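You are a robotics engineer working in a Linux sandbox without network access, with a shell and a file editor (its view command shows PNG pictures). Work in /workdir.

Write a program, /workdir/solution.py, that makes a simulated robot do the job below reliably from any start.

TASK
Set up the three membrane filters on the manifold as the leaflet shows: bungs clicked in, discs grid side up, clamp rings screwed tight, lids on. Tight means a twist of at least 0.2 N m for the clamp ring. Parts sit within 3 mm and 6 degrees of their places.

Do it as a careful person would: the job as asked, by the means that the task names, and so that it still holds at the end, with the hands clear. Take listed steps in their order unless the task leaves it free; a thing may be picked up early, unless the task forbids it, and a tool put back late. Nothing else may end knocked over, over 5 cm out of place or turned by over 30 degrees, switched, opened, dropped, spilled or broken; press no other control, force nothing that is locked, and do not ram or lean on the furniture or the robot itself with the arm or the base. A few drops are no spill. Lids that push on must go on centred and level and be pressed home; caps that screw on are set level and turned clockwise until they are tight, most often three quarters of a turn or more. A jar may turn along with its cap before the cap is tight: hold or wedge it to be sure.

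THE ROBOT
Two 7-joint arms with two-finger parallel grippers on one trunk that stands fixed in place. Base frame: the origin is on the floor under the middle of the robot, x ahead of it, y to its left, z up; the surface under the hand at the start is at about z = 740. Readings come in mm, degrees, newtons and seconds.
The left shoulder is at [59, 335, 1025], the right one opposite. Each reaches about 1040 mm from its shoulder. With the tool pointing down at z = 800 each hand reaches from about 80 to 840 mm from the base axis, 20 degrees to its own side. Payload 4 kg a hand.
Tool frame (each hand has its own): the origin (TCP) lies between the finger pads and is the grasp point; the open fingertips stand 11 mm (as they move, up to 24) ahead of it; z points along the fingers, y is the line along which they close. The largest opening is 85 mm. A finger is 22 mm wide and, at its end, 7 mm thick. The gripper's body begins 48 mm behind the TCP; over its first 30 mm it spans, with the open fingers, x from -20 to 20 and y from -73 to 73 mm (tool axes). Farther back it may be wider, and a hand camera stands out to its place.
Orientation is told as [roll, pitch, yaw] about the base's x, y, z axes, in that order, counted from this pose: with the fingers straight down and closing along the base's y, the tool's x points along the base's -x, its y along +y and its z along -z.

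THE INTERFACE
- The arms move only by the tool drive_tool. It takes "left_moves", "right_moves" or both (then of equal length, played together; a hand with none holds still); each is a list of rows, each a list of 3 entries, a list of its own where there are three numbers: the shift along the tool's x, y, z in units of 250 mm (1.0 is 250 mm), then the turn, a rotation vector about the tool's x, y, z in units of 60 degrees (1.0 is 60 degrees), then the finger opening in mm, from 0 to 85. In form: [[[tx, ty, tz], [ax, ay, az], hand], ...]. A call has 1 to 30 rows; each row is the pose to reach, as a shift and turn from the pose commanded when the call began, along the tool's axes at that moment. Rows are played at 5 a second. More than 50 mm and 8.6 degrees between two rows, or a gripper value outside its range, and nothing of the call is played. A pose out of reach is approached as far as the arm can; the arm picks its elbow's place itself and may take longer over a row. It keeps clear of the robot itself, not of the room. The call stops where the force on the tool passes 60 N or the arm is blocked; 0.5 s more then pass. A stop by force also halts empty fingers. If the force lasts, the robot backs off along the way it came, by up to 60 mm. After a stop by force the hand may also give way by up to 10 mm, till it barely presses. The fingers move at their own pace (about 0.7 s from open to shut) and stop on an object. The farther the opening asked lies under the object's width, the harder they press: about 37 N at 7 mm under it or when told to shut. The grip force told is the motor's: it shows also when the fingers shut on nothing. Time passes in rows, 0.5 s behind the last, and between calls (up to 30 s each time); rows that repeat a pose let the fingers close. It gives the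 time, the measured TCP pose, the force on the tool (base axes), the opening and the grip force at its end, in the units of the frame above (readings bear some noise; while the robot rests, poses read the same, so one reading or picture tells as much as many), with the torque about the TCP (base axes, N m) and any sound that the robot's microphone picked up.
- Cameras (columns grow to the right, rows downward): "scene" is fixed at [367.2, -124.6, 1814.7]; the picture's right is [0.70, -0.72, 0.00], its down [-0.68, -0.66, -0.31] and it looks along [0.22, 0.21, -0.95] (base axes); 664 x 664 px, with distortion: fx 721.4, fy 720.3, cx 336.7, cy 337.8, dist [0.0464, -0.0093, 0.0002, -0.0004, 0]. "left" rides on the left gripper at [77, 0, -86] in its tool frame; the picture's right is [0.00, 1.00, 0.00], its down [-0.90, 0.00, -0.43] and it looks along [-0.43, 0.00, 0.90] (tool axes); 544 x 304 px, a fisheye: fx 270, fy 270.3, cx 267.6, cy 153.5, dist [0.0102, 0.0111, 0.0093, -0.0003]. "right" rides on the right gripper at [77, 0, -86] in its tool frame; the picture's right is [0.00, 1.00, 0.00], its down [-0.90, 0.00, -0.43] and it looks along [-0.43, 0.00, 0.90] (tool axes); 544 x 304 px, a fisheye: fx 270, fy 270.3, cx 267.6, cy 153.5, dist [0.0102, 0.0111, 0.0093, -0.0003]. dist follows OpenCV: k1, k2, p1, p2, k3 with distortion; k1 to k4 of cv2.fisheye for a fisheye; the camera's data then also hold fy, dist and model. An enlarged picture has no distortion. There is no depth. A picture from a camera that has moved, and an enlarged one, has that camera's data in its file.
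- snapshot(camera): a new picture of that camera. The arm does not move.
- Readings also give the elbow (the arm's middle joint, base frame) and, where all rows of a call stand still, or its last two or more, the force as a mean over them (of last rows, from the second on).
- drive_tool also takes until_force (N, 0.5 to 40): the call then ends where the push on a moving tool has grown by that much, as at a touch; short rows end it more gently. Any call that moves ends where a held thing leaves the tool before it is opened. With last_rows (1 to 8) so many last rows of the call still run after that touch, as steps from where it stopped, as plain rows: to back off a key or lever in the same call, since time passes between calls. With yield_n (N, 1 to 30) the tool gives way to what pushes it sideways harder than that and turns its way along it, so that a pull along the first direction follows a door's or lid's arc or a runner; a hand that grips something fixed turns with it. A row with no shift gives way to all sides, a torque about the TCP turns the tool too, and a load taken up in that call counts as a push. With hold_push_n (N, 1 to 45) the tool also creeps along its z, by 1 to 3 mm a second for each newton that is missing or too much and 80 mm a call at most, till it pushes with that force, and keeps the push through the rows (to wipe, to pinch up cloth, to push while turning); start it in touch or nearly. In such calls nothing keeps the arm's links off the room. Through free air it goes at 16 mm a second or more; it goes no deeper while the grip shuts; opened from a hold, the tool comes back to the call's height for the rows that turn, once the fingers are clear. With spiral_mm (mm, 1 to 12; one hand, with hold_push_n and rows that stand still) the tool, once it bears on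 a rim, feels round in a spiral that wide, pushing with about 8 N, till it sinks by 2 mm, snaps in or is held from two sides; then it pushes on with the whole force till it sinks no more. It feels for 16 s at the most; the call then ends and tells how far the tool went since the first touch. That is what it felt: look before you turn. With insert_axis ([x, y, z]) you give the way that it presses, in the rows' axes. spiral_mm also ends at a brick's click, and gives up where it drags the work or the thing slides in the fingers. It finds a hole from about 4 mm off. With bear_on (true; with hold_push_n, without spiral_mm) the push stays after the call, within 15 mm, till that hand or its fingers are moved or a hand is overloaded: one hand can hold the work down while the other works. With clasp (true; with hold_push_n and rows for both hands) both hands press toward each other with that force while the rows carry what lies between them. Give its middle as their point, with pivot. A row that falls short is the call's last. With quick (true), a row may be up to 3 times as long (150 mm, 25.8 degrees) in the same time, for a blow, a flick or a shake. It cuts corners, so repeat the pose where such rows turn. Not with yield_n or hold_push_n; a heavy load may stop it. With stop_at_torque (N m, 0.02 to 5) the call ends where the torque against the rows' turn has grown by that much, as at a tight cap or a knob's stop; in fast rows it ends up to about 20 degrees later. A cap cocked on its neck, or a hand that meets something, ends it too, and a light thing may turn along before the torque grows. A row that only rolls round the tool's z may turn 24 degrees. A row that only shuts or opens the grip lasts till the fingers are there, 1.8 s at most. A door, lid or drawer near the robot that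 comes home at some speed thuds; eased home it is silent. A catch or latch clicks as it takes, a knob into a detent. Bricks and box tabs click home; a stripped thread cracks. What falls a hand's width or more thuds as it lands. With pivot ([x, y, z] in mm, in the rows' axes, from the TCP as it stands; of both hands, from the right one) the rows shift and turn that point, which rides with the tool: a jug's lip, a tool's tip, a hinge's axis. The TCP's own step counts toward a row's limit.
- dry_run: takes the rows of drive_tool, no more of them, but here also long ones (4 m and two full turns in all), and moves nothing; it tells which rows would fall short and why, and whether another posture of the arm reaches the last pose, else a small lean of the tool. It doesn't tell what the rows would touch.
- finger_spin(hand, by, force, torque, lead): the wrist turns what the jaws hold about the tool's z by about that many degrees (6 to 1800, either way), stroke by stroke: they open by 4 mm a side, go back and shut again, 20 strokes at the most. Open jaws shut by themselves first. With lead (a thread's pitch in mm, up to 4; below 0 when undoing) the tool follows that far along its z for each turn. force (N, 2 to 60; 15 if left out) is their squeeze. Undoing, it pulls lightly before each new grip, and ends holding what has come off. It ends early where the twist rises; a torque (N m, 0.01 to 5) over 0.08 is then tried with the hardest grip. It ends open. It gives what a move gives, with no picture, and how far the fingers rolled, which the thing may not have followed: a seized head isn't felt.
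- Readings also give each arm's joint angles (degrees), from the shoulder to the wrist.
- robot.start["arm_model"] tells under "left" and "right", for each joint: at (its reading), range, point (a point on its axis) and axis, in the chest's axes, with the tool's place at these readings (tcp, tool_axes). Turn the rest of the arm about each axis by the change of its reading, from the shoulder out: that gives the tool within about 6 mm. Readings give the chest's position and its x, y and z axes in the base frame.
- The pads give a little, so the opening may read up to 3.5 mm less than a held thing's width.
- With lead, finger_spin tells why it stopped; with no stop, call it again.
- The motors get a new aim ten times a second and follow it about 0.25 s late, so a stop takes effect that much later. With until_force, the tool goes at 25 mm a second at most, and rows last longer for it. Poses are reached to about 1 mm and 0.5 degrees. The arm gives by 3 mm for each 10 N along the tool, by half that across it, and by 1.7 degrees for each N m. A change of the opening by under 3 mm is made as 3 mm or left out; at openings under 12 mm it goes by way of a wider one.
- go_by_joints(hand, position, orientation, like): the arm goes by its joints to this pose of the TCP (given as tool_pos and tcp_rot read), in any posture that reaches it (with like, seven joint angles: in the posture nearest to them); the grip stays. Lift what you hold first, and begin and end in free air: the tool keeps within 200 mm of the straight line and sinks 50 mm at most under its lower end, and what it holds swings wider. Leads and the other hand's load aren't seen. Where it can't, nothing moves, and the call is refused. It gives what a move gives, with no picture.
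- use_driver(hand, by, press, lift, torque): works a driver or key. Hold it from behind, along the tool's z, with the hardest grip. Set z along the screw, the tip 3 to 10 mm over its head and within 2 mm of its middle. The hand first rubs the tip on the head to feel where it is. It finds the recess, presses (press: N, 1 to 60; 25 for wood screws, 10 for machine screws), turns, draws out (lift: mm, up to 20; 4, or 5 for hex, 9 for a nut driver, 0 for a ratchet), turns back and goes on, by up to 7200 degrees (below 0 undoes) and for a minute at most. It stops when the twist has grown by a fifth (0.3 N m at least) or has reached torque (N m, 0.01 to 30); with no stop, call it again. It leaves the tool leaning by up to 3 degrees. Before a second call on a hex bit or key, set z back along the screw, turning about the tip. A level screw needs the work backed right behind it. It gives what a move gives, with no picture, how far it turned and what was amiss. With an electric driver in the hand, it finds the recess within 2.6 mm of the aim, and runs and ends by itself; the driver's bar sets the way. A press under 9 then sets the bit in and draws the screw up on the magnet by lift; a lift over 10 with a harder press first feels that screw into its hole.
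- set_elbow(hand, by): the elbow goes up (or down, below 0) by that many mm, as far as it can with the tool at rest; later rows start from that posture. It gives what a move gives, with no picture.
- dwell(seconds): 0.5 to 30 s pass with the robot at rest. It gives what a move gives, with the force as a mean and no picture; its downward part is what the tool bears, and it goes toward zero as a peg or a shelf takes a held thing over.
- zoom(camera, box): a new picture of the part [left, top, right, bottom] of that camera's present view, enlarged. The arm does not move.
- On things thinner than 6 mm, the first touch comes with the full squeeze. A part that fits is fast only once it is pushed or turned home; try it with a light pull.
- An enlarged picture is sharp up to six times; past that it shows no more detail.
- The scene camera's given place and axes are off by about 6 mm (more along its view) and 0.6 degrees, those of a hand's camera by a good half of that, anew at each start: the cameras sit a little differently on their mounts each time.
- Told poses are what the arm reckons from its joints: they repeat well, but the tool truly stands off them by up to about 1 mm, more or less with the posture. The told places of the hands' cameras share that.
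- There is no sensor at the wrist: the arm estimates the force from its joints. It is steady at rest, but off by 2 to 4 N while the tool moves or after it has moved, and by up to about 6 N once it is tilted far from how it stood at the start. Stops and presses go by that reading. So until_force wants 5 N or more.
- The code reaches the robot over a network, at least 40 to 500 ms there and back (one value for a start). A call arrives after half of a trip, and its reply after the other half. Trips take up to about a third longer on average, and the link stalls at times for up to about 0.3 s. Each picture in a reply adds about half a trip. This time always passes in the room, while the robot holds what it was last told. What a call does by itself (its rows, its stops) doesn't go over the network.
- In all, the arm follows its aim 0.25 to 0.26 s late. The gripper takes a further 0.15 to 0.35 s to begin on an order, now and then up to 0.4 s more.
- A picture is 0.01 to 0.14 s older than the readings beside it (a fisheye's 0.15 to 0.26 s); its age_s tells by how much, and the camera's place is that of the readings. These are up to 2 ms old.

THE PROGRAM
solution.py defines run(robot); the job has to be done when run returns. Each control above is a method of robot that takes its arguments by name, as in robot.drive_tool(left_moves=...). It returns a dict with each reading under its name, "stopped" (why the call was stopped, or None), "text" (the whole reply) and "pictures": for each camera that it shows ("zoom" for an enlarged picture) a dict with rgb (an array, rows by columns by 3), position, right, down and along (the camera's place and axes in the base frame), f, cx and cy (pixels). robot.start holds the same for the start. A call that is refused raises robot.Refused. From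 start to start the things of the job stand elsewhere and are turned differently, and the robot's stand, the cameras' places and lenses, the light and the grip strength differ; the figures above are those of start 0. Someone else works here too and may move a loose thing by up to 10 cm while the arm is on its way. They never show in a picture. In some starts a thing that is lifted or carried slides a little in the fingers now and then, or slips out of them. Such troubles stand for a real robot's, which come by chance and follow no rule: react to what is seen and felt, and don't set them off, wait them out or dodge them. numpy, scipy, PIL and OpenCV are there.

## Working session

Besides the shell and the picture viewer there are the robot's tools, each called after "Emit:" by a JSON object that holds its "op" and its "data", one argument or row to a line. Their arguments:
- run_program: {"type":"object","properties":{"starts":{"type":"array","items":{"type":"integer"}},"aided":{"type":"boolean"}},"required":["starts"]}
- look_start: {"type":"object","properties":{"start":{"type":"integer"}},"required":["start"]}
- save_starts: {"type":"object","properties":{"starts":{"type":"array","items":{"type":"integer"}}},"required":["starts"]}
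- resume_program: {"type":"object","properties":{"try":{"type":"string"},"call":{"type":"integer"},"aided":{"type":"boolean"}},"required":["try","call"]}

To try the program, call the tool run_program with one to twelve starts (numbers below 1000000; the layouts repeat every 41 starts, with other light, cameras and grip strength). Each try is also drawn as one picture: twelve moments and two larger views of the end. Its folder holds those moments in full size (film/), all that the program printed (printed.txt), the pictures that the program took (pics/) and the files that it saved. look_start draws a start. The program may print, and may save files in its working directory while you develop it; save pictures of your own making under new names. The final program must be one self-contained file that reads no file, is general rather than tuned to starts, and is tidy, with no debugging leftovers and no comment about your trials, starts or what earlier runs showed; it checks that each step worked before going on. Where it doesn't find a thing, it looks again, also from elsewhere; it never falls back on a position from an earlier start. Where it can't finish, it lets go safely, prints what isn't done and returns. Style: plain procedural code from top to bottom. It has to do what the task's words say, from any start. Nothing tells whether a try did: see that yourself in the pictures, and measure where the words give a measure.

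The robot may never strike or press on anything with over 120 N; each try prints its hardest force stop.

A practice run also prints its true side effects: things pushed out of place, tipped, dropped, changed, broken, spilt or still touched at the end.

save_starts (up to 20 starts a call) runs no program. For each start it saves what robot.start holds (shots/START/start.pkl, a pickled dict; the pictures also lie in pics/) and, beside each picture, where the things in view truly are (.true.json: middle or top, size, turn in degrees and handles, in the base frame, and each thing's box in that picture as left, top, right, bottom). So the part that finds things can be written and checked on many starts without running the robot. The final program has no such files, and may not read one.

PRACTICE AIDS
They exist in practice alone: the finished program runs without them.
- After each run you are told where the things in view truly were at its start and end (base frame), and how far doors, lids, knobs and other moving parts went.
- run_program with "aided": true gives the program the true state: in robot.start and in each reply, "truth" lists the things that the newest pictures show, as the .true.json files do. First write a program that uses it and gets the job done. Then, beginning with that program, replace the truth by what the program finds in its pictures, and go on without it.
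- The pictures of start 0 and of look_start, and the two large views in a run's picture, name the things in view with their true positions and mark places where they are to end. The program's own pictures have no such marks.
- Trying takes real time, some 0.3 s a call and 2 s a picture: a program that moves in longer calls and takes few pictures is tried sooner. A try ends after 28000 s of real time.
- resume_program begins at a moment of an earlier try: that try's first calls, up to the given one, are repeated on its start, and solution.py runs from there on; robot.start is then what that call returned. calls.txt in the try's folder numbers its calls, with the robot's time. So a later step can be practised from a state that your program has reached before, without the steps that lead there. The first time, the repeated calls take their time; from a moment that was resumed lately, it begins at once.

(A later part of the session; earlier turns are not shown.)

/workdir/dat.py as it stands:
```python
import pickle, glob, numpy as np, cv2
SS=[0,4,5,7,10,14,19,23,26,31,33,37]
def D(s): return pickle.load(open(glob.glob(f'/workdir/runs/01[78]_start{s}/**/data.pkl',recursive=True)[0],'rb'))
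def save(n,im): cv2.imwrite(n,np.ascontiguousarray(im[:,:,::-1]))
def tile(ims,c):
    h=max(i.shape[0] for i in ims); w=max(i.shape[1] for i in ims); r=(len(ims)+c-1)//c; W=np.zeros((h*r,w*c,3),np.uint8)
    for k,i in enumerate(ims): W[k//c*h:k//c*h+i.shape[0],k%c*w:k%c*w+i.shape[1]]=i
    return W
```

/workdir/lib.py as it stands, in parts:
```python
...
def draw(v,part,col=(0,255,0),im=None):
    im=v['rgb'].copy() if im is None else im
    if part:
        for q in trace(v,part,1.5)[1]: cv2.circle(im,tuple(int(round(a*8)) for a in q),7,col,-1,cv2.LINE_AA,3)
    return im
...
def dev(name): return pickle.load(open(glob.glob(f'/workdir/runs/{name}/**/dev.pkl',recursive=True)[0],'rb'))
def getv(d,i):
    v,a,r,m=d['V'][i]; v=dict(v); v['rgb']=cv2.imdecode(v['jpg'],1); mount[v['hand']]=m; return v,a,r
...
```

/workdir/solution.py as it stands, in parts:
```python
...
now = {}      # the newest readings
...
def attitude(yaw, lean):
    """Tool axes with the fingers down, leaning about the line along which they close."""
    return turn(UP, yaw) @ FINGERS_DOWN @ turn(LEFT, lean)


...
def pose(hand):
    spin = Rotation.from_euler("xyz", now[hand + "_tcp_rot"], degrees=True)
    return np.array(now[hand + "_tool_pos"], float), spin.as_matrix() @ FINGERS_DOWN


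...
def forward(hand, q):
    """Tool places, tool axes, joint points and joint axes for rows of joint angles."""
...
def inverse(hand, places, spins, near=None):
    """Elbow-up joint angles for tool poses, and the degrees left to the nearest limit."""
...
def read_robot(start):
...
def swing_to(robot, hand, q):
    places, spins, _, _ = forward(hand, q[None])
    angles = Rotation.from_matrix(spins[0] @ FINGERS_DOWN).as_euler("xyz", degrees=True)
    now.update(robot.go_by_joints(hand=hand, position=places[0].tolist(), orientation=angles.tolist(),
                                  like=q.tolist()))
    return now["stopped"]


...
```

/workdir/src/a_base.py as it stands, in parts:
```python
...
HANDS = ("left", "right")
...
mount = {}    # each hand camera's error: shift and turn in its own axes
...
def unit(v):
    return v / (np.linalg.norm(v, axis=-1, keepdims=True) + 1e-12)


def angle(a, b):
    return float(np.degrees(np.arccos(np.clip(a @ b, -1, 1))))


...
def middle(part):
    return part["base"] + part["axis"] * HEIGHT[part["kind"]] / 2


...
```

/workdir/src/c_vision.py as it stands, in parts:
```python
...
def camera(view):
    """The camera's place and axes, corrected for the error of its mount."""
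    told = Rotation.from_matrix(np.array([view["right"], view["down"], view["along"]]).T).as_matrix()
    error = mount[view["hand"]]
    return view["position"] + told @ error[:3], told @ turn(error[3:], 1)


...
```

View /workdir/m1.png

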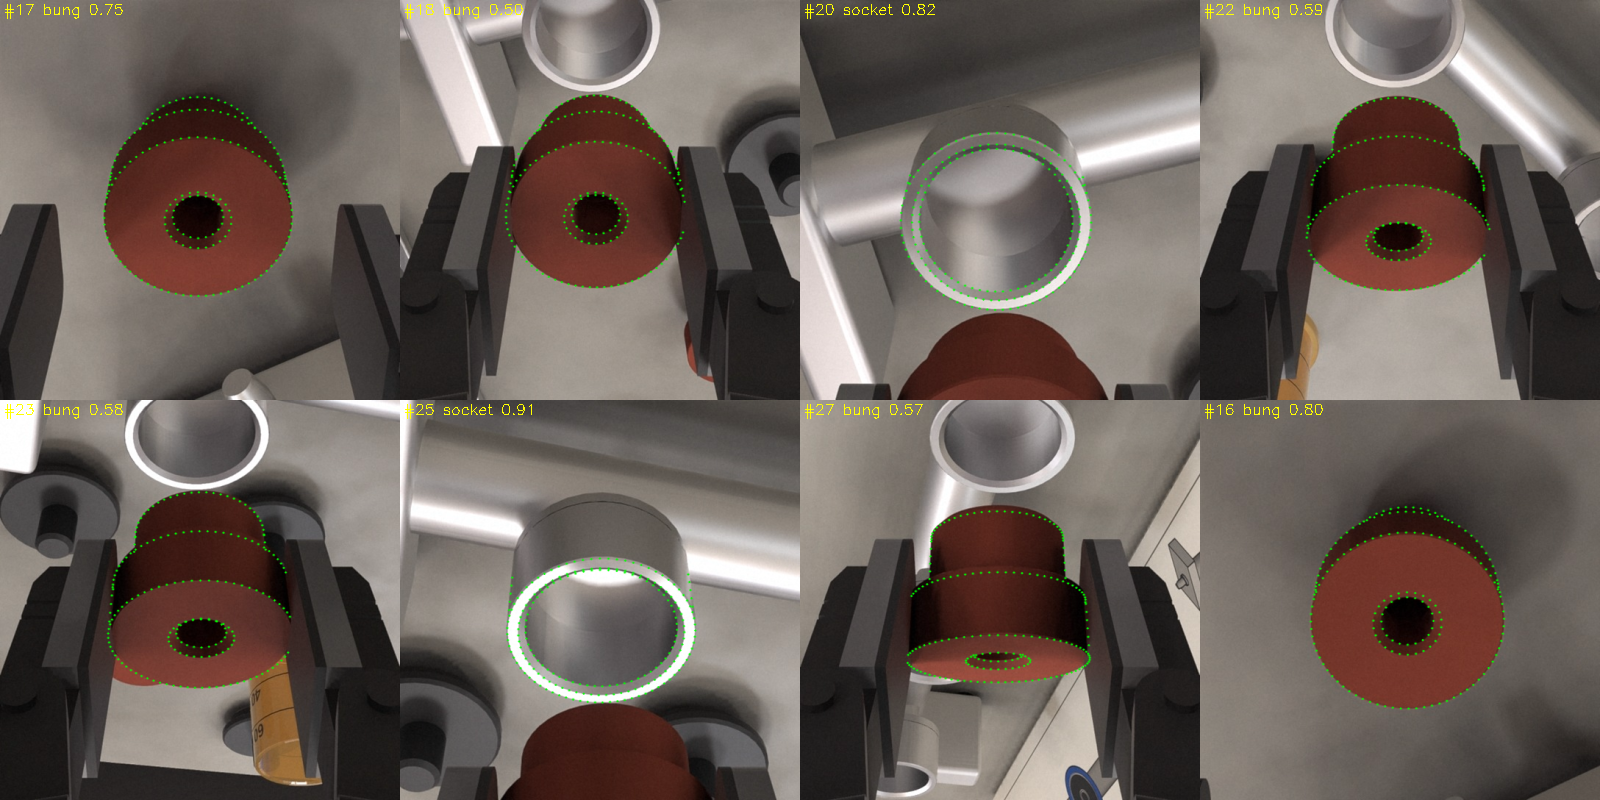

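```bash
cd /workdir && cat > t3.py <<'EOF'
from lib import *
import sys
for name in sys.argv[1:]:
    d=dev(name); print(name, {h:d['mount'][h].round(2) for h in HANDS})
    for i,(v,a,r,m) in enumerate(d['V']):
        if a[1:3]==(5,4):
            mount[v['hand']]=m; g=a[0]
            if not r: print(i,g['kind'],'none',end=' | '); continue
            place,spin=v['tool']; dd=(middle(r)-middle(g)); ray=unit(middle(g)-camera(v)[0])
            print(i,v['hand'][0],g['kind'],f"ray{dd@ray:.1f} x{dd@np.cross(spin[:,1],ray):.1f} y{dd@spin[:,1]:.1f} t{angle(r['axis'],g['axis']):.1f} s{r['share']:.2f}",end=' | ')
    print()
EOF
python t3.py 018_start10 018_start0 018_start4 | cut -c1-3500
```

```text
018_start10 {'left': array([-0.77, -1.42, -6.07,  0.01,  0.05, -0.04]), 'right': array([-0.78, -2.1 ,  3.14, -0.08, -0.15,  0.27])}
18 l bung ray3.3 x-0.4 y-0.1 t0.4 s0.50 | 21 bung none | 23 l bung ray0.3 x-0.3 y0.6 t0.2 s0.58 | 26 bung none | 28 l bung ray-0.5 x0.8 y-0.1 t0.1 s0.56 | 30 l bung ray-0.0 x-0.1 y-0.0 t0.0 s0.57 | 38 l bung ray1.9 x-0.3 y0.4 t0.8 s0.47 | 41 l bung ray4.3 x-0.6 y-0.2 t1.8 s0.53 | 44 l bung ray2.1 x-0.0 y-0.2 t2.8 s0.51 | 47 l bung ray-0.2 x-0.3 y0.6 t5.0 s0.48 | 50 l bung ray-3.6 x-0.0 y-0.6 t0.7 s0.52 | 53 bung none | 61 l bung ray3.0 x-0.4 y0.2 t0.8 s0.52 | 64 l bung ray5.8 x-1.1 y0.3 t3.8 s0.53 | 67 l bung ray-3.1 x0.3 y-0.2 t1.2 s0.51 | 70 bung none | 72 l bung ray0.6 x0.5 y0.2 t0.1 s0.51 | 75 bung none | 83 l bung ray6.9 x-1.5 y1.2 t2.4 s0.53 | 86 bung none | 89 l bung ray-2.6 x0.3 y-0.2 t2.9 s0.44 | 92 l bung ray0.7 x0.2 y0.3 t0.2 s0.55 | 95 l bung ray-0.0 x-0.7 y-0.4 t1.2 s0.50 | 98 l bung ray0.2 x0.4 y-0.2 t0.3 s0.51 | 107 l bung ray3.6 x-0.6 y0.4 t0.7 s0.47 | 110 l bung ray3.8 x-0.3 y-0.1 t2.3 s0.59 | 113 l bung ray-0.4 x0.0 y-0.4 t0.3 s0.55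 | 116 l bung ray1.1 x0.0 y0.5 t0.5 s0.52 | 119 l bung ray0.0 x-0.1 y-0.4 t0.2 s0.56 | 122 l bung ray-0.9 x-0.0 y-1.0 t0.6 s0.54 | 131 l bung ray3.0 x-0.9 y-0.6 t0.8 s0.48 | 134 l bung ray3.2 x-0.9 y-0.5 t1.9 s0.55 | 137 l bung ray-0.5 x0.5 y0.0 t0.2 s0.53 | 140 l bung ray0.5 x-0.3 y0.1 t0.3 s0.51 | 143 l bung ray1.3 x-0.6 y0.1 t1.1 s0.55 | 146 l bung ray-1.9 x0.4 y-0.4 t1.3 s0.55 | 155 l bung ray2.4 x-0.8 y-0.4 t1.1 s0.47 | 158 l bung ray4.8 x-0.6 y-0.1 t3.0 s0.54 | 161 l bung ray-1.2 x0.3 y-0.1 t0.4 s0.51 | 164 l bung ray0.6 x0.0 y0.6 t0.2 s0.53 | 167 l bung ray0.1 x-0.4 y-0.2 t0.2 s0.54 | 170 l bung ray-0.3 x0.6 y-0.4 t0.5 s0.54 | 179 l bung ray3.3 x-0.6 y-0.4 t0.2 s0.49 | 182 l bung ray-2.5 x0.0 y0.0 t0.8 s0.64 | 185 bung none | 187 l bung ray1.1 x-0.8 y-0.2 t0.4 s0.62 | 197 l bung ray3.0 x-0.8 y0.6 t1.5 s0.51 | 200 l bung ray-2.0 x0.4 y-0.4 t0.9 s0.60 | 203 l bung ray0.2 x-0.6 y0.2 t0.1 s0.60 | 206 l bung ray-1.5 x0.6 y-0.6 t0.2 s0.58 | 218 l holder ray0.3 x-0.4 y0.5 t0.8 s0.70 | 221 l holder ray0.1 x0.2 y0.2 t1.3 s0.68 | 231 l holder ray0.5 x-0.1 y-0.0 t0.7 s0.68 | 241 l disc ray-0.6 x-0.0 y0.4 t1.3 s0.70 | 250 l disc ray-1.3 x-0.4 y0.9 t1.9 s0.68 | 256 l funnel ray0.1 x0.6 y0.9 t0.2 s0.66 | 262 l funnel ray0.5 x-0.2 y0.0 t0.2 s0.70 | 269 l funnel ray0.6 x0.5 y-0.7 t0.3 s0.70 | 275 l ring ray-0.0 x-0.5 y0.5 t0.6 s0.62 | 285 r ring ray-1.1 x-0.1 y-0.2 t0.9 s0.63 | 295 l lid ray-0.6 x0.5 y-0.0 t0.0 s0.70 | 301 l lid ray-0.2 x-0.1 y0.2 t0.0 s0.71 | 
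018_start0 {'left': array([ 1.11, -2.42,  0.56,  0.  ,  0.09,  0.25]), 'right': array([ 1.6 ,  1.9 ,  3.58, -0.18, -0.01, -0.52])}
16 l bung ray0.9 x-0.4 y-0.2 t0.4 s0.57 | 19 l bung ray-0.3 x0.1 y-0.6 t0.7 s0.59 | 22 l bung ray2.6 x-0.6 y0.1 t0.9 s0.58 | 25 l bung ray0.6 x0.1 y0.5 t0.5 s0.56 | 28 l bung ray0.0 x-0.3 y0.2 t1.1 s0.56 | 31 l bung ray0.3 x0.4 y-0.3 t0.2 s0.56 | 40 l bung ray2.1 x0.2 y0.4 t0.5 s0.55 | 43 l bung ray-0.3 x-0.5 y-0.2 t0.5 s0.52 | 46 l bung ray-0.0 x0.0 y0.4 t0.4 s0.56 | 49 l bung ray-0.7 x-0.7 y-0.5 t0.8 s0.56 | 59 l bung ray0.6 x-0.5 y0.5 t0.3 s0.58 | 61 l bung ray0.1 x-0.2 y-0.6 t1.1 s0.67 | 64 l bung ray-0.1 x0.1 y1.3 t0.2 s0.64 | 67 l bung ray2.7 x-0.1 y-0.1 t1.0 s0.69 | 70 l bung ray-2.2 x-0.6 y-0.5 t0.6 s0.68 | 73 l bung ray-0.5 x-0.2 y-0.4 t1.0 s0.66 | 82 l bung ray0.9 x-0.1 y0.4 t0.2 s0.52 | 92 r bung ray3.9 x0.5 y0.3 t0.8 s0.57 | 95 r bung ray0.4 x-0.4 y0.2 t0.9 s0.82 | 98 r bung ray-0.6 x0.6 y-0.1 t0.1 s0.81 | 104 l holder ray-0.3 x0.4 y0.6 t0.1 s0.63 | 110 l holder ray0.2 x0.3 y0.1 t0.5 s0.66 | 116 l holder ray-0.1 x-0.2 y1.7 t1.4 s0.69 | 128 l disc ray-1.0 x-0.0 y0.8 t0.7 s0.62 | 131 l disc ray-0.2 x0.4 y0.1 t0.1 s0.60 | 149 r disc ray-2.3 x1.2 y-0.2 t1.7 s0.66 | 152 r disc ray0.3 x0.2 y-0.0 t0.2 s0.63 | 155 r disc ray1.3 x0.2 y0.2 t0.3 s0.63 | 158 r disc ray3.5 x-0.1 y1.7 t1.6 s0.66 | 166 r disc ray-0.3 x-0.0 y0.3 t3.1 s0.67 | 209 l funnel ray2.4 x0.6 y1.0 t0.3 s0.81 | 215 l funnel ray3.5 x0.3 y0.7 t0.5 s0.82 | 223 l funnel ray0.4 x-0.9 y-0.2 t1.9 s0.79 | 262 l ring ray0.9 x-0.0 y0.5 t0.1 s0.71 | 270 l lid ray0.7 x0.0 y0.3 t0.7 s0.61 | 
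018_start4 {'left': array([-1.37, -0.35,  0.2 ,  0.01,  0.38, -0.12]), 'right': array([ 3.41, -1.  , -8.52, -0.16,  0.02, -0.03])}
16 l bung ray3.1 x-0.6 y-0.2 t0.1 s0.51 | 19 l bung ray-0.6 x-0.1 y-0.4 t2.4 s0.46 | 22 l bung ray3.0 x0.7 y0.7 t2.1 s0.47 | 25 l bung ray-2.8 x0.5 y0.6 t3.5 s0.40 | 27 l bung ray-0.8 x0.7 y-0.6 t0.3 s0.48 | 30 l bung ray1.9 x-0.3 y0.3 t2.5 s0.34 | 38 l bung ray2.3 x-1.1 y-0.0 t0.4 s0.56 | 41 l bung ray-0.5 x0.8 y-0.1 t0.5 s0.54 | 44 l bung ray4.9 x-0.1 y0.7 t2.2 s0.48 | 47 l bung ray-0.6 x-0.3 y-0.2 t1.7 s0.46 | 50 l bung ray-0.7 x-0.0 y-0.4 t0.7 s0.53 | 53 l bung ray-1.0 x0.5 y-0.4 t1.1 s0.51 | 62 l bung ray2.3 x-1.3 y-1.4 t0.9 s0.56 | 65 l bung ray-1.1 x0.2 y-0.2 t0.2 s0.52 | 68 l bung ray-0.3 x0.6 y0.5 t2.1 s0.54 | 71 l bung ray0.2 x-0.5 y0.5 t1.5 s0.45 | 74 l bung ray-0.1 x-0.4 y-0.7 t1.0 s0.52 | 77 l bung ray-0.4 x1.1 y-0.1 t1.7 s0.53 | 86 l bung ray2.1 x-0.2 y0.3 t0.1 s0.51 | 89 l bung ray-0.3 x-0.1 y-0.8 t3.1 s0.51 | 92 l bung ray-0.1 x0.6 y0.4 t3.5 s0.54 | 95 l bung ray0.3 x-0.5 y0.6 t2.1 s0.53 | 98 l bung ray-0.5 x0.8 y-0.4 t2.0 s0.51 | 101 bung none | 109 l bung ray2.9 x-1.0 y-0.1 t0.6 s0.39 | 112 l bung ray6.3 x-0.2 y-0.4 t1.7 s0.42 | 115 l bung ray-0.0 x0.7 y0.7 t1.7 s0.46 | 118 l bung ray-0.1 x-1.1 y-0.1 t3.8 s0.36 | 120 l bung ray0.2 x0.9 y0.2 t0.7 s0.47 | 123 l bung ray-2.5 x-0.0 y-0.6 t3.1 s0.40 | 131 l bung ray2.5 x-0.1 y0.3 t0.2 s0.50 | 134 l bung ray-0.1 x0.4 y-0.6 t1.7 s0.49 | 137 l bung ray-0.2 x0.4 y0.5 t2.4 s0.52 | 140 l bung ray3.6 x2.7 y0.1 t0.5 s0.52 | 143 l bung ray3.1 x1.9 y-0.6 t1.2 s0.51 | 146 l bung ray-0.6 x0.8 y-0.2 t1.5 s0.49 | 155 l bung ray2.3 x-1.2 y-0.5 t0.4 s0.54 | 158 l bung ray0.2 x0.2 y-0.5 t1.2 s0.53 | 161 l bung ray-0.2 x0.6 y0.4 t1.7 s0.55 | 164 l bung ray0.5 x-0.7 y0.9 t0.5 s0.51 | 167 l bung ray-0.5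 x-0.2 y-1.2 t1.0 s0.51 | 170 l bung ray-0.3 x0.5 y-0.1 t1.1 s0.51 | 179 l bung ray3.4 x-0.1 y0.3 t0.6 s0.54 | 182 l bung ray-0.2 x0.0 y-0.5 t1.1 s0.51 | 185 l bung ray0.6 x1.2 y0.4 t1.6 s0.50 | 188 l bung ray-0.1 x-0.2 y0.2 t1.2 s0.51 | 191 l bung ray0.2 x-0.2 y-0.4 t0.2 s0.53 | 194 l bung ray-0.2 x1.0 y-0.4 t0.5 s0.47 | 204 r bung ray2.1 x-0.7 y0.1 t0.2 s0.51 | 207 r bung ray-2.0 x0.5 y-0.3 t0.4 s0.66 | 213 l holder ray0.3 x-0.2 y-1.3 t0.6 s0.63 | 223 r holder ray4.6 x2.3 y0.1 t0.3 s0.71 | 229 l disc ray0.8 x0.1 y0.7 t1.5 s0.63 | 235 l disc ray2.0 x1.0 y0.4 t0.4 s0.61 | 241 l funnel ray-0.3 x0.1 y0.1 t0.3 s0.66 | 248 l funnel ray-0.5 x0.2 y0.7 t0.2 s0.64 | 255 l funnel ray-0.7 x0.2 y0.9 t0.3 s0.64 | 266 l funnel ray-0.8 x1.6 y-0.2 t0.6 s0.56 | 
```

```bash
cd /workdir && cat > ov.sh <<'EOF'
#!/bin/sh
# overview of a try
f=$(find /workdir/runs/$1 -name log.txt | head -1)
grep -E 'add_part|< deliver|sits_right =|click_in =|screw_ring =|turn_ring =|hand_over =|put_back =|> survey|pick_up =|REFUSED|heard|Error' $f | awk '{ $2=""; print }' | sed -E 's/ +/ /g; s/stack\[[^]]*\]//; s/\. . .*(heard.*)/\1/; s/[<>] //; s/ = /=/' | cut -c1-60 | tr '\n' ';' | sed -E 's/;([0-9]+ add_part [a-z]+)/\n\1/g'; echo
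EOF
chmod +x ov.sh; ./ov.sh 018_start0 | cut -c1-900; echo; ./ov.sh 018_start10 | cut -c1-600
```

```text
2 survey_room;70 survey_room
89 add_part bung ;104 pick_up=(left,0);194 deliver=False;201 put_back=None;201 survey;238 pick_up=(left,0);303 deliver=True;306 sits_right=True;319 heard: snap;321 click_in=True;321 add_part=True
321 add_part bung ;341 pick_up=(left,0);429 deliver=False;438 put_back=None;438 survey;477 pick_up=(left,0);492 deliver=True;495 sits_right=True;505 heard: snap;507 click_in=True;507 add_part=True
507 add_part bung ;528 pick_up=(right,0);577 deliver=True;580 sits_right=True;592 heard: snap;594 click_in=True;594 add_part=True
594 add_part holder ;617 pick_up=(left,0);635 deliver=True;638 sits_right=True;638 add_part=True
638 add_part holder ;662 pick_up=(left,0);681 deliver=True;684 sits_right=True;684 add_part=True
684 add_part holder ;700 pick_up=(left,0);720 deliver=True;723 sits_right=True;723 add_part=True
723 add_part disc ;745 pick_up=None;745 survey;783 pick_up=None;783 survey;822 pick_up=None;822 survey;862 pick_up=(left,0);898 deliver=True;901 sits_right=True;901 add_part=True
901 add_part disc ;917 pick_up=(right,0);919 put_back=None;919 survey;960 pick_up=None;960 survey;999 pick_up=None;999 survey;1039 pick_up=(right,0);1103 deliver=True;1106 sits_right=True;1106 add_part=True
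1106 add_part disc ;1126 pick_up=(right,0);1145 deliver=True;1148 sits_right=False;1179 pick_up=None;1209 pick_up=None;1234 pick_up=None;1234 survey;1253 survey;1271 survey;1289 survey;1307 add_part=False
1307 add_part funnel ;1329 pick_up=(left,0);1347 deliver=True;1350 sits_right=True;1350 add_part=True
1350 add_part funnel ;1369 pick_up=(left,0);1387 deliver=True;1390 sits_right=False;1394 pick_up=None;1394 survey;1427 pick_up=(left,0);1432 heard: thud;1444 deliver=True;1447 sits_right=False;1447 survey;1490 pick_up=(right,1);1492 REFUSED go_by_joints it found no way there; nothing mov;1492 hand_over=False;1499 put_back=None;1499 survey;1543 pick_up=(right,1);1545 REFUSED go_by_joints it found no way there; nothing mov;1545 hand_over=False;1553 put_back=None;1553 survey;1600 pick_up=(right,1);1602 REFUSED go_by_joints it found no way there; nothing mov;1602 hand_over=False;1609 put_back=None;1609 survey;1650 pick_up=(right,1);1652 REFUSED go_by_joints it found no way there; nothing mov;1652 hand_over=False;1659 put_back=None;1659 survey;1679 add_part=False
1679 add_part ring ;1698 pick_up=(left,0);1722 deliver=True;1725 sits_right=True;1725 add_part=True;1835 turn_ring=True;1840 screw_ring=True
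1840 add_part lid ;1866 pick_up=(left,0);1885 deliver=True;1888 sits_right=True;1888 add_part=True;

2 survey_room;75 survey_room
93 add_part bung ;115 pick_up=(left,0);150 REFUSED go_by_joints it found no way there; nothing move;152 REFUSED go_by_joints it found no way there; nothing move;154 deliver=False;161 put_back=None;161 survey;195 pick_up=(left,0);278 deliver=False;285 put_back=None;285 survey;318 pick_up=(left,0);383 deliver=False;384 REFUSED go_by_joints it found no way there; nothing move;386 put_back=None;386 survey;427 pick_up=(left,0);465 deliver=False;472 put_back=None;472 survey;506 pick_up=(left,0);530 deliver=False;537 put_back=None;537 survey;574 pick_up=(left,0);599 deliver=False;606 put_back=None;60
695 add_part bung ;709 pick_up=(left,0);759 deliver=True;762 sits_right=True;776 heard: snap;778 click_in=True;778 add_part=True
778 add_part bung ;796 pick_up=(left,0);856 deliver=True;859 sits_right=True;873 heard: snap;875 click_in=True;875 add_part=True
875 add_part holder ;875 pick_up=None;875 survey;914 pick_up=(left,0);915 deliver=False;917 put_back=None;917 survey;953 pick_up=(left,0);985 deliver=True;988 sits_right=True;988 add_part=True
988 add_part holder ;990 pick_up=None;990 survey;1030 pick_up=(left,0);1049 deliver=True;1052 sits_right=True;1052 add_part=True
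1052 add_part disc ;1071 pick_up=(left,0);1073 put_back=None;1073 survey;1112 pick_up=(left,0);1131 deliver=True;1134 sits_right=True;1134 add_part=True
1134 add_part disc ;1153 pick_up=(left,0);1171 deliver=True;1174 sits_right=True;1174 add_part=True
1174 add_part funnel ;1196 pick_up=(left,0);1211 deliver=True;1214 sits_right=True;1214 add_part=True
1214 add_part funnel ;1230 pick_up=(left,0);1248 deliver=True;1251 sits_right=False;1265 pick_up=(left,0);1280 deliver=True;1283 sits_right=True;1283 add_part=True
1283 add_part ring ;1304 pick_up=(left,0);1326 deliver=True;1329 sits_right=True;1329 add_part=True;1336 screw_ring=False;1341 screw_ring=False
1341 add_part ring ;1360 pick_up=(right,0);1383 deliver=True;1386 sits_right=True;1386 add_part=True;1393 screw_ring=False;1399 screw_ring=False
1399 add_part lid ;1419 pick_up=(left,0);1434 deliver=True;1437 sits_right=True;1437 add_part=True
1437 add_part lid ;1460 pick_up=(left,0);1475 deliver=True;1478 sits_right=True;1478 add_part=True;
```

```bash
cd /workdir && python -c "
from lib import *
ims=[]
for n,i in (('018_start10',18),('018_start4',16),('018_start0',92)):
    d=dev(n); v,a,r=getv(d,i)
    ims+=[v['rgb'],draw(v,a[0],(255,0,255))]
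save('m1.png',tile(ims[::2]+ims[1::2],3))"
```

```text
(no output)
```

View /workdir/m1.png

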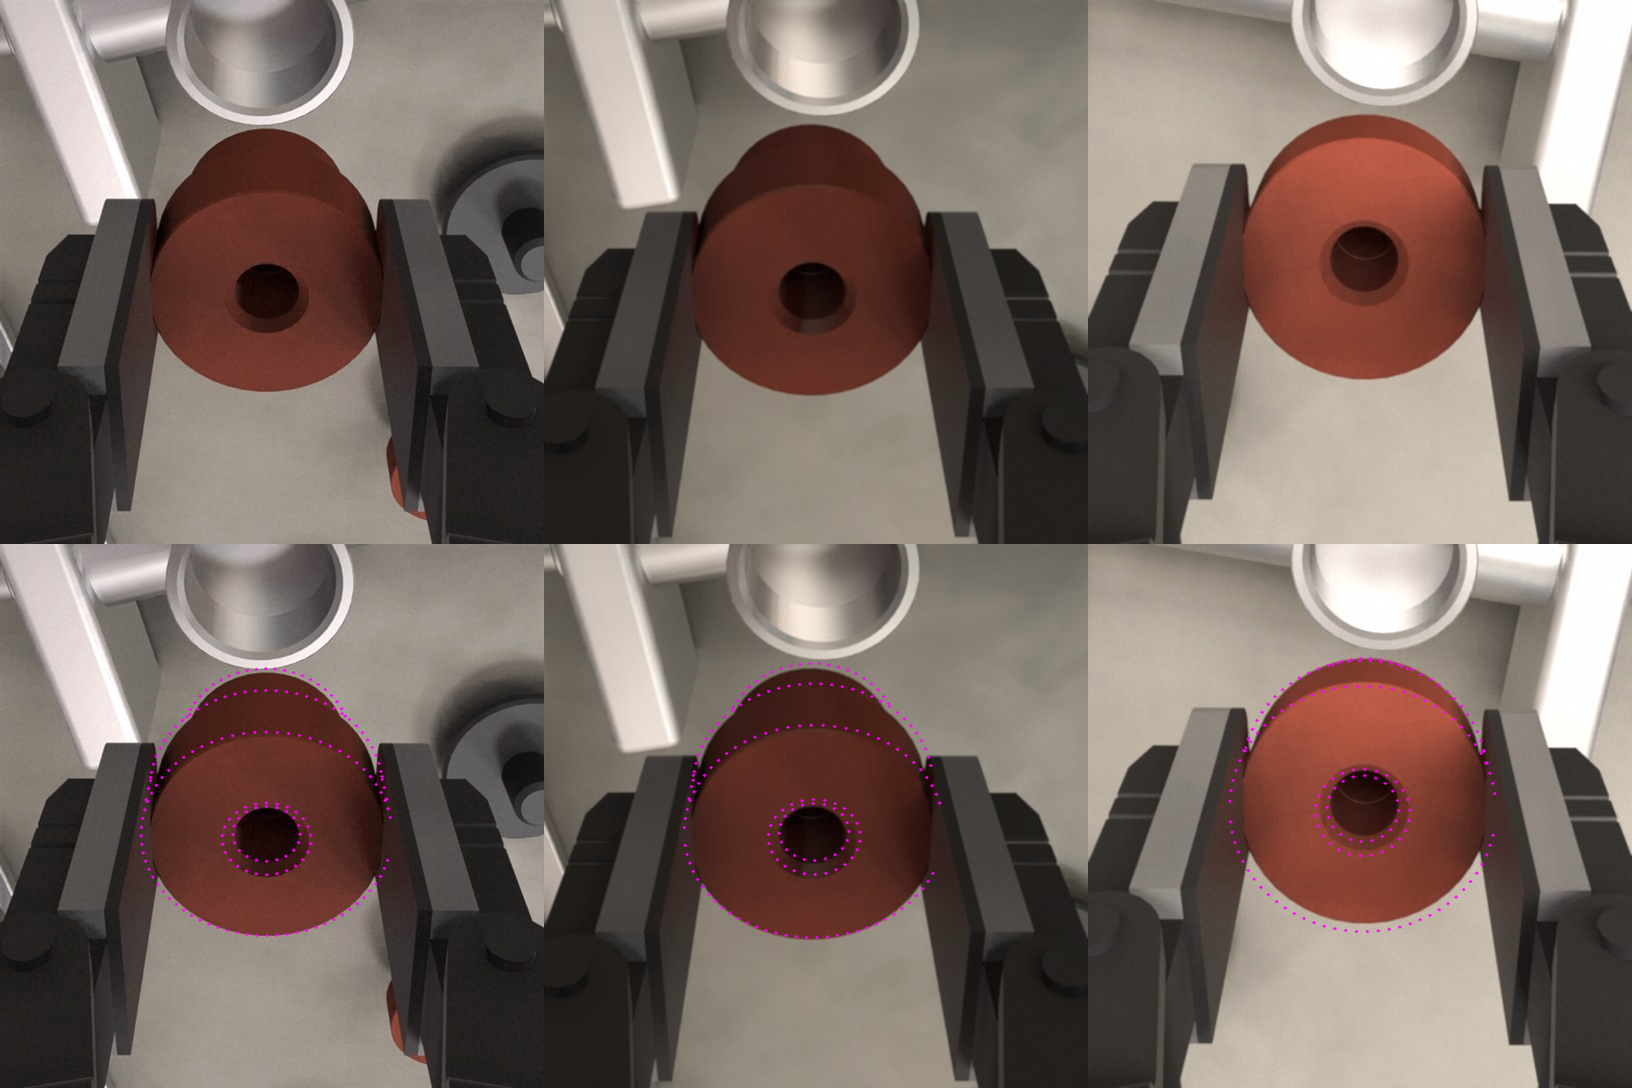

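```bash
cd /workdir && cat > lg.sh <<'EOF'
#!/bin/sh
# lg.sh try from to [grep -v pattern]
f=$(find /workdir/runs/$1 -name log.txt | head -1)
awk -v a=$2 -v b=$3 '$1+0>=a && $1+0<=b && $1 ~ /^[0-9]+$/' $f | grep -vE "${4:-zzzz}" | sed -E 's/^ *([0-9]+) +[0-9.]+ +/\1 /; s/\{\} //; s/stopped in row/row/; s/: the force on the tool changed by as much as was asked/ touch/; s/ q3 [-0-9.]+//; s/, /,/g; s/  +/ /g; s/ sc[0-9.]+//g' | cut -c1-${W:-190}
EOF
chmod +x lg.sh; ./lg.sh 018_start0 724 745 'settle|> '; echo; ./lg.sh 018_start0 765 783 'settle|> |\. d'; echo;  ./lg.sh 018_start0 905 919 'settle|> '; echo; ./lg.sh 018_start10 1064 1073 '> '
```

```text
724 . g r [340.2,-429.8,1119.8] [0.0,0.1,-180.0] F [-1.6,0.9,0.4] op 0.0 26.8 
724 < travel right [-19.9 -2.3 0.0 95.1 -0.0 87.1 19.9] = True
725 . d l [761.8,-83.6,896.0] [-0.8,33.7,149.5] F [-0.3,1.5,0.6] op 52.1 0.0 
726 . d l [761.1,-83.3,929.9] [-0.8,33.5,149.5] F [-0.1,-0.1,-0.8] op 52.1 0.0 
727 . g l [627.6,291.6,889.6] [0.0,12.2,-165.1] F [0.0,-1.1,2.2] op 52.1 0.0 
728 . d l [627.5,292.3,854.7] [-0.1,12.2,-165.2] F [-0.6,-0.5,-0.6] op 52.1 0.0 
728 < travel left [6.1 38.7 0.0 89.9 6.6 40.4 -25.7] = True
729 . d l [627.6,292.2,854.8] [-0.1,12.2,-165.2] F [-0.5,-0.5,-0.6] op 52.1 0.1 
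730 < locate disc@[628.0 292.0 753.0]^[0.0 0.0] 14 1 = disc@[625.0 289.0 756.0]^[-0.1 0.1] sh0.53 #120
730 < shows_grid disc@[625.0 289.0 756.0]^[-0.1 0.1] sh0.53 = True
731 . d l [624.6,288.3,792.5] [0.2,11.9,-165.1] F [-0.5,-1.0,2.2] op 52.1 0.0 
732 . d l [625.5,288.8,793.8] [0.2,12.0,-164.6] F [-0.3,-1.3,0.9] op 52.1 0.0 
733 . d l [623.9,289.2,792.2] [0.2,11.9,-164.6] F [-0.3,-1.8,1.4] op 52.1 0.0 
734 . d l [625.3,289.3,792.5] [0.2,11.9,-164.5] F [-1.1,-0.4,1.3] op 52.1 0.1 
735 . d l [624.5,288.6,792.7] [0.2,11.9,-164.6] F [0.3,0.0,0.8] op 52.1 0.1 
736 . d l [624.6,288.7,792.8] [0.2,11.9,-164.5] F [0.3,0.0,0.9] op 52.1 0.0 
737 < locate disc@[625.0 289.0 756.0]^[-0.1 0.1] sh0.53 6 1 = disc@[624.8 288.9 755.7]^[-0.1 0.0] sh0.58 #121
737 < shows_grid disc@[624.8 288.9 755.7]^[-0.1 0.0] sh0.58 = True
738 . d l [624.6,288.6,792.8] [0.0,12.4,-165.1] F [0.2,0.2,0.0] op 52.1 0.2 
738 < reach_for = (left,0,12)
739 . d l [624.8,290.0,786.5] [0.0,12.3,-165.1] F [0.1,-0.5,2.4] op 52.1 0.0 
740 . d l [625.0,288.0,783.3] [-0.1,12.3,-165.1] F [-1.7,0.1,2.1] op 52.1 0.0 
741 . d l [624.7,289.4,782.8] [0.0,12.3,-165.1] F [0.1,0.0,1.1] op 52.1 0.1 
741 < feel_along left [624.7 288.9 781.7] [-0.0 -0.0 -1.0] (5,2,0) 8 = 1.14
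742 . d l [625.4,289.2,785.1] [0.1,12.5,-165.1] F [0.3,2.1,4.6] op 32.7 3.9 
743 . d l [625.3,289.2,784.6] [0.0,12.3,-165.1] F [1.5,1.1,1.3] op 52.8 0.1 
743 < close_on left disc@[624.8 288.9 755.7]^[-0.1 0.0] sh0.58 0 = False
744 . d l [624.1,289.3,812.2] [0.0,12.3,-165.1] F [-0.5,-0.2,-0.6] op 52.8 0.0 
745 . d l [624.1,289.3,857.6] [0.0,12.3,-165.1] F [-1.1,-1.2,-2.6] op 52.8 0.1 
745 < pick_up = None
745 < fetch = None

765 < find_parts list9 = None 
765 < survey = None
765 < plan_grasp disc@[628.0 292.0 753.0]^[0.0 0.0] stack[752.0 102.5 0.2] = (left,0,12,[6.1 38.7 0.0 89.9 6.6 40.4 -25.7])
766 . g r [340.2,-429.7,1119.8] [0.0,0.1,-180.0] F [0.4,0.5,0.6] op 0.0 26.9 
766 < travel right [-19.9 -2.3 0.0 95.1 -0.0 87.1 19.9] = True
768 . g l [628.1,292.3,855.0] [0.1,12.1,-164.9] F [-0.5,-1.4,-0.7] op 52.4 0.0 
768 < travel left [6.1 38.7 0.0 89.9 6.6 40.4 -25.7] = True
770 < locate disc@[628.0 292.0 753.0]^[0.0 0.0] 14 1 = disc@[626.3 289.6 756.0]^[-0.1 0.0] sh0.53 #122
770 < shows_grid disc@[626.3 289.6 756.0]^[-0.1 0.0] sh0.53 = True
774 < locate disc@[626.3 289.6 756.0]^[-0.1 0.0] sh0.53 6 1 = disc@[626.1 289.6 755.6]^[0.0 -0.1] sh0.61 #123
774 < shows_grid disc@[626.1 289.6 755.6]^[0.0 -0.1] sh0.61 = True
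776 < reach_for = (left,0,12)
779 < feel_along left [626.1 289.5 781.5] [-0.0 -0.0 -1.0] (5,2,0) 8 = 0.21
781 < close_on left disc@[626.1 289.6 755.6]^[0.0 -0.1] sh0.61 0 = False
783 < pick_up = None
783 < fetch = None

905 . d r [550.9,292.8,855.8] [-0.1,24.2,-135.1] F [-0.7,1.3,0.5] op 52.1 0.1 
906 < locate disc@[553.0 295.0 753.0]^[0.0 0.0] 14 1 = disc@[552.0 291.9 754.6]^[0.0 -0.0] sh0.66 #135
906 < shows_grid disc@[552.0 291.9 754.6]^[0.0 -0.0] sh0.66 = True
907 . d r [550.0,290.0,791.9] [-0.1,24.0,-135.1] F [0.1,0.8,0.7] op 52.1 0.1 
908 . d r [549.8,289.8,791.5] [-0.1,23.9,-135.1] F [-0.3,0.6,0.2] op 52.1 0.0 
909 < locate disc@[552.0 291.9 754.6]^[0.0 -0.0] sh0.66 6 1 = disc@[552.2 291.9 755.2]^[-0.1 -0.1] sh0.71 #136
909 < shows_grid disc@[552.2 291.9 755.2]^[-0.1 -0.1] sh0.71 = True
910 . d r [549.7,289.8,793.0] [-0.1,23.9,-135.1] F [0.1,1.1,-0.2] op 52.1 0.0 
911 . d r [549.7,289.8,792.9] [-0.1,23.9,-135.1] F [0.0,1.1,-0.1] op 52.1 0.0 
911 < reach_for = (right,0,24)
912 . d r [551.4,290.0,787.1] [0.3,24.2,-134.5] F [-0.5,0.6,1.2] op 52.1 0.1 
913 . d r [549.1,289.3,782.6] [0.3,24.1,-134.5] F [0.9,1.0,1.3] op 52.1 0.0 
914 . d r [550.9,289.4,782.3] [0.3,24.1,-134.5] F [-0.6,0.0,1.9] op 52.1 0.2 
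914 < feel_along right [550.1 289.8 781.8] [-0.0 -0.0 -1.0] (5,2,0) 8 = 0.49
915 . d r [550.8,289.4,783.0] [0.3,24.2,-134.5] F [-1.1,-0.1,2.4] op 36.5 13.2 
915 < close_on right disc@[552.2 291.9 755.2]^[-0.1 -0.1] sh0.71 0 = True
916 . d r [550.5,289.7,812.2] [0.3,24.2,-134.5] F [-0.7,0.6,-0.4] op 35.7 0.1 
917 . d r [550.3,289.9,858.1] [0.3,24.2,-134.5] F [0.0,1.0,-0.9] op 35.7 0.2 
917 < pick_up = (right,0)
918 . d r [550.4,289.9,857.9] [0.3,24.2,-134.5] F [0.0,1.1,-0.8] op 45.6 0.0 
919 . d r [550.9,290.2,928.0] [0.3,24.3,-134.5] F [-1.3,0.2,0.7] op 45.6 0.1 
919 < put_back = None
919 < fetch = None

1064 < locate disc@[467.0 340.0 756.0]^[-0.3 0.1] sh0.60 6 1 = disc@[467.5 339.8 756.4]^[-0.4 0.2] sh0.74 #236
1064 < shows_grid disc@[467.5 339.8 756.4]^[-0.4 0.2] sh0.74 = True
1065 . d l [467.2,339.7,791.3] [0.2,0.5,-180.0] F [-0.5,1.2,0.4] op 52.0 0.1 
1065 < settle left [467.3 339.9 791.6] M = True
1065 < reach_for = (left,0,0)
1066 . d l [466.7,339.7,784.7] [0.2,0.5,-179.9] F [0.3,-0.2,1.4] op 52.0 0.1 
1067 . d l [467.3,339.7,782.6] [0.2,0.5,-180.0] F [-0.3,0.0,1.3] op 52.0 0.0 
1068 . d l [467.7,340.2,782.0] [0.2,0.5,-179.9] F [-0.2,1.5,1.5] op 52.0 0.1 
1068 < feel_along left [467.3 339.9 780.5] [-0.0 -0.0 -1.0] (5,2,0) 8 = 1.45
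1069 . d l [467.6,340.1,782.0] [0.2,0.5,-180.0] F [-0.2,1.6,2.3] op 38.0 16.5 
1069 < close_on left disc@[467.5 339.8 756.4]^[-0.4 0.2] sh0.74 0 = True
1070 . d l [467.5,340.1,785.1] [0.2,0.4,-179.9] F [0.7,1.5,0.3] op 31.2 0.0 STOP row 1 (left hand): the held thing left the tool; the commanded pose is now the measured one
1071 . d l [468.1,340.3,830.3] [0.2,0.5,-179.9] F [-0.4,0.9,0.5] op 36.0 0.0 
1071 < pick_up = (left,0)
1072 . d l [467.6,340.3,830.3] [0.2,0.4,-179.9] F [-0.3,0.7,0.2] op 46.0 0.1 
1073 . d l [467.4,340.3,900.0] [0.2,0.5,-179.9] F [0.0,1.0,-0.1] op 46.0 0.0 
1073 < put_back = None
1073 < fetch = None
```

```bash
cd /workdir && ./lg.sh 018_start10 1329 1341 '> '; echo; ./lg.sh 018_start10 875 876; ./lg.sh 018_start10 910 917 '> '; echo;  ./lg.sh 018_start10 988 990 '> '; echo; ./lg.sh 018_start7 85 125 '\. [dg]|settle|> |travel' | head -30
```

```text
1329 < locate ring@[569.0 121.4 849.9]^[0.0 0.0] 4 2 () = ring@[569.2 121.5 849.8]^[-0.1 0.0] sh0.53 #278
1329 < sits_right = True
1329 < add_part = True
1329 < plan_screwing stack[569.0 121.4 -0.1] = (left,list17,[22.2 36.4 0.0 70.7 -0.0 72.9 5.8],[74.9 67.9 0.0 97.9 -77.3 -78.6 14.0],[556.0 121.4 825.9])
1330 . d l [568.2,122.2,960.1] [0.0,0.6,149.9] F [-0.1,1.4,0.7] op 66.4 0.1 
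1331 . g l [569.2,121.4,961.2] [0.2,0.0,152.2] F [-0.3,2.4,0.2] op 66.4 0.0 
1331 < travel left [22.2 36.4 0.0 70.7 -0.0 72.9 5.8] = True
1332 . d l [569.2,121.4,961.2] [0.2,0.1,152.2] F [-0.4,2.4,0.4] op 66.4 0.2 
1333 < locate funnel@[569.0 121.4 853.9]^[0.0 0.0] 7 0.50 = funnel@[569.2 120.8 854.4]^[-0.2 0.2] sh0.70 #279
1334 . d r [340.4,-430.0,1120.5] [-0.1,0.1,-179.7] F [0.2,-0.9,1.7] op 56.4 0.1 
1334 < travel right [74.9 67.9 0.0 97.9 -77.3 -78.6 14.0] = False
1335 . d l [569.2,121.4,961.2] [0.2,0.1,152.2] F [-0.5,2.5,0.4] op 66.4 0.0 
1336 < locate ring@[569.0 121.0 842.4]^[0.0 0.0] 10 2 = ring@[569.0 121.4 850.1]^[-0.1 0.1] sh0.55 #280
1336 < screw_ring = False
1336 < plan_screwing stack[569.0 121.0 0.4] = (left,list17,[22.2 36.4 0.0 70.6 -0.0 73.0 5.8],[74.9 67.8 0.0 98.0 -77.3 -78.6 14.0],[556.0 121.0 826.4])
1337 . g l [568.8,120.1,962.2] [0.2,0.0,152.2] F [-1.1,1.7,-0.4] op 66.4 0.0 
1337 < travel left [22.2 36.4 0.0 70.6 -0.0 73.0 5.8] = True
1338 . d l [568.9,120.1,962.3] [0.2,0.1,152.2] F [-1.0,1.7,-0.3] op 66.4 0.1 
1339 < locate funnel@[569.0 121.0 854.4]^[0.0 0.0] 7 0.50 = funnel@[569.2 121.1 854.1]^[-0.2 0.2] sh0.71 #281
1339 < travel right [74.9 67.8 0.0 98.0 -77.3 -78.6 14.0] = False
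1340 . d l [568.9,120.1,962.3] [0.2,0.1,152.2] F [-1.2,1.7,-0.4] op 66.4 0.0 
1341 < locate ring@[569.0 121.3 842.1]^[0.0 0.0] 10 2 = ring@[569.1 121.6 849.8]^[-0.1 0.1] sh0.54 #282
1341 < screw_ring = False
1341 < plan_grasp ring@[298.0 49.0 739.0]^[0.0 0.0] stack[569.7 26.6 1.1] = (right,0,0,[57.7 32.3 0.0 102.6 0.0 45.1 2.3])

875 . d l [568.5,25.9,879.1] [0.3,0.3,-105.1] F [-0.6,2.2,1.0] op 0.0 39.1 
875 < click_in = True
875 < add_part = True
875 > add_part holder stack[569.6 121.3 0.2]
875 > fetch holder stack[569.6 121.3 0.2]
875 > pick_up holder@[506.7 175.0 754.2]^[77.0 0.0] stack[569.6 121.3 0.2]
875 > reach_for holder@[506.7 175.0 754.2]^[77.0 0.0] stack[569.6 121.3 0.2]
875 < plan_grasp holder@[506.7 175.0 754.2]^[77.0 0.0] stack[569.6 121.3 0.2] = None
875 < reach_for = None
875 < pick_up = None
875 < fetch = None
875 > survey 
876 . d l [568.4,26.6,879.0] [0.3,0.3,-105.1] F [-1.2,1.9,1.5] op 85.2 0.0 
910 . d l [624.6,431.8,805.2] [0.0,-0.2,-165.1] F [-0.9,0.6,0.4] op 64.3 0.1 
911 . d l [624.6,432.0,804.5] [0.0,-0.2,-165.1] F [-1.3,0.2,1.2] op 64.3 0.1 
911 < feel_along left [624.5 431.8 803.8] [-0.0 -0.0 -1.0] (5,2,0) 8 = 0.68
912 . d l [624.5,432.0,804.5] [0.0,-0.2,-165.1] F [-1.2,0.8,1.2] op 50.0 17.1 
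912 < close_on left holder@[624.5 432.0 739.6]^[-0.0 -0.2] sh0.75 0 = True
913 . d l [623.9,432.1,834.0] [0.0,-0.2,-165.1] F [-0.6,1.1,-0.8] op 50.0 17.4 
914 . d l [623.6,432.4,879.7] [0.0,-0.2,-165.1] F [-0.3,0.8,0.0] op 50.0 17.3 
914 < pick_up = (left,0)
915 . g l [619.4,323.4,904.3] [0.3,0.2,-174.9] F [-0.5,-2.1,2.3] op 45.6 0.0 STOP stopped (left hand): the held thing left the tool; the commanded pose is now the measured one
915 < travel left [22.4 35.6 0.0 81.7 -0.2 62.9 -7.3] = False
915 < deliver = False
916 . d l [618.8,331.9,901.7] [0.3,0.0,-174.4] F [-1.3,1.4,0.7] op 55.5 0.1 
917 . d l [618.4,331.9,971.2] [0.3,0.0,-174.4] F [-0.7,1.2,0.9] op 56.0 0.1 
917 < put_back = None
917 < fetch = None

988 < locate holder@[569.1 121.8 795.8]^[0.0 0.0] 4 2 () = holder@[568.4 122.1 796.1]^[-0.1 -0.2] sh0.69 #224
988 < sits_right = True
988 < add_part = True
988 < plan_grasp holder@[301.0 505.0 742.0]^[0.0 0.0] stack[568.8 26.2 0.2] = (right,0,35,[77.5 66.4 0.0 36.7 14.3 44.1 -24.9])
989 . g l [329.9,299.8,1110.4] [0.0,0.1,180.0] F [0.6,1.2,-0.4] op 70.0 0.1 
989 < travel left [6.1 -5.7 0.0 100.1 -0.0 85.6 -6.1] = True
990 . d r [340.4,-430.0,1120.5] [-0.1,0.1,-179.7] F [-0.1,-0.3,0.1] op 64.3 0.1 
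990 < travel right [77.5 66.4 0.0 36.7 14.3 44.1 -24.9] = False
990 < reach_for = None
990 < pick_up = None
990 < fetch = None

87 < find_manifold list9 = ([634.0 118.0 0.0],M)
87 < find_parts list9 = None 
87 < find_room list9 [634.0 118.0 0.0] M = None [634.0 118.0 765.0] [643.4 -16.7 762.0] [624.6 252.7 762.0] [500.0 705.0 1000.0] [880.7 130.0 825.5] [1122.0 0.0 1000.0] [805.0 -666.0 740.0] 
87 < survey_room = True
87 < plan_grasp bung@[529.0 28.0 739.3]^[0.0 0.0] stack[627.4 212.8 0.0] = (left,0,0,[32.7 43.7 0.0 78.1 0.0 58.2 -2.6])
92 < locate bung@[529.0 28.0 739.3]^[0.0 0.0] 14 1 = bung@[527.9 27.0 739.7]^[0.2 -0.1] sh0.88 #14
95 < locate bung@[527.9 27.0 739.7]^[0.2 -0.1] sh0.88 6 1 = bung@[527.7 27.2 739.8]^[0.2 -0.1] sh0.75 #15
96 < reach_for = (left,0,0)
99 < feel_along left [527.8 27.1 779.6] [-0.0 -0.0 -1.0] (5,2,0) 8 = -0.34
100 < close_on left bung@[527.7 27.2 739.8]^[0.2 -0.1] sh0.75 0 = True
102 < pick_up = (left,0)
106 < locate bung@[609.6 217.5 836.1]^[0.1 -0.2] 5 4 = bung@[605.8 219.3 831.8]^[1.7 -2.0] sh0.50 #16
106 < locate bung@[609.6 217.5 836.1]^[0.1 -0.2] 14 30 ([-0.3 -1.0 -0.0]) = bung@[605.5 219.6 831.6]^[2.0 -2.5] sh0.49 #17
106 < measure_load left = 2.65
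107 < locate socket@[627.4 212.8 788.0]^[0.0 0.0] 7 0.50 = None #18
110 < locate bung@[613.8 199.2 836.0]^[-0.1 -0.0] 5 4 = bung@[613.4 198.7 835.8]^[0.1 0.6] sh0.53 #19
110 < locate bung@[613.8 199.2 836.0]^[-0.1 -0.0] 14 30 ([0.7 -0.7 0.0]) = bung@[613.4 198.7 835.8]^[0.2 0.7] sh0.52 #20
110 < measure_load left = 0.64
111 < locate socket@[627.4 212.8 788.0]^[0.0 0.0] 7 0.50 = None #21
114 < locate bung@[641.1 226.1 835.9]^[-0.1 -0.1] 5 4 = bung@[641.3 226.0 836.5]^[-0.1 0.1] sh0.53 #22
114 < locate bung@[641.1 226.1 835.9]^[-0.1 -0.1] 14 30 ([-0.7 0.7 0.0]) = bung@[641.3 226.0 836.5]^[-0.1 0.1] sh0.53 #23
114 < measure_load left = 0.10
115 < locate socket@[627.4 212.8 788.0]^[0.0 0.0] 7 0.50 = None #24
118 < locate bung@[617.5 228.9 836.6]^[-0.0 0.0] 5 4 = bung@[617.6 229.0 835.9]^[-0.2 -0.1] sh0.50 #25
118 < locate bung@[617.5 228.9 836.6]^[-0.0 0.0] 14 30 ([-0.9 -0.5 0.0]) = bung@[617.6 229.1 835.8]^[-0.2 -0.2] sh0.50 #26
118 < measure_load left = 0.23
119 < locate socket@[627.4 212.8 788.0]^[0.0 0.0] 7 0.50 = None #27
122 < locate bung@[610.8 203.1 836.1]^[0.1 0.1] 5 4 = bung@[610.8 202.8 835.9]^[0.6 0.2] sh0.56 #28
122 < locate bung@[610.8 203.1 836.1]^[0.1 0.1] 14 30 ([0.5 -0.9 0.0]) = bung@[610.7 202.8 835.9]^[0.6 0.2] sh0.56 #29
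122 < measure_load left = 0.60
```

```bash
cd /workdir && cat > exp.py <<'EOF'

def run(robot):
    read_robot(robot.start); out=open('exp.txt','w')
    def go(rows,tag,**k):
        here,f=pose('left')
        now.update(robot.drive_tool(left_moves=[[(np.array(r,float)@f/250).tolist(),[0,0,0],85] for r in rows],**k))
        cmd[:]+=rows[-1]
        print(tag,np.round(rows[-1],2),'err',np.round(pose('left')[0]-cmd,1),now['left_tcp_rot'],round(now['t'],1),file=out)
    for P,R in (((560,200,950),attitude(165,0)),((740,-60,960),attitude(150,24))):
        q=inverse('left',np.array([P],float),R)[0][0]; swing_to(robot,'left',q); cmd=forward('left',q[None])[0][0]
        print('arrived',pose('left')[0]-cmd,file=out)
        for i in range(3): go([[0,0,0]],'still')
        for ax in np.eye(3):
            for s in (0.2,-0.2,0.4,-0.4,0.8,-0.8,2,-2): go([ax*s],'one')
        for ax in np.eye(3)[:2]:
            for s in (0.4,-0.4,0.8,-0.8): go([ax*s]*6,'hold')
        for ax in np.eye(3)[:2]:
            for s in (0.8,-0.8): go([ax*s*k/6 for k in range(1,7)],'slow')
        for i in range(5): go([[0,0,-4.]],'down')
        for i in range(4): go([[0,0,-1.5],[0,0,-3.]],'downF',until_force=6)
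        go([[0,0,16.],[0,0,32.]],'up')
        for i in range(2): go([[0,0,-2.*k] for k in range(1,9)],'downslow',until_force=6)
        for i in range(2): go([[0,0,0]]*5,'still5')
EOF
cat src/[ab]_*.py exp.py > solution.py
```

```text
(no output)
```

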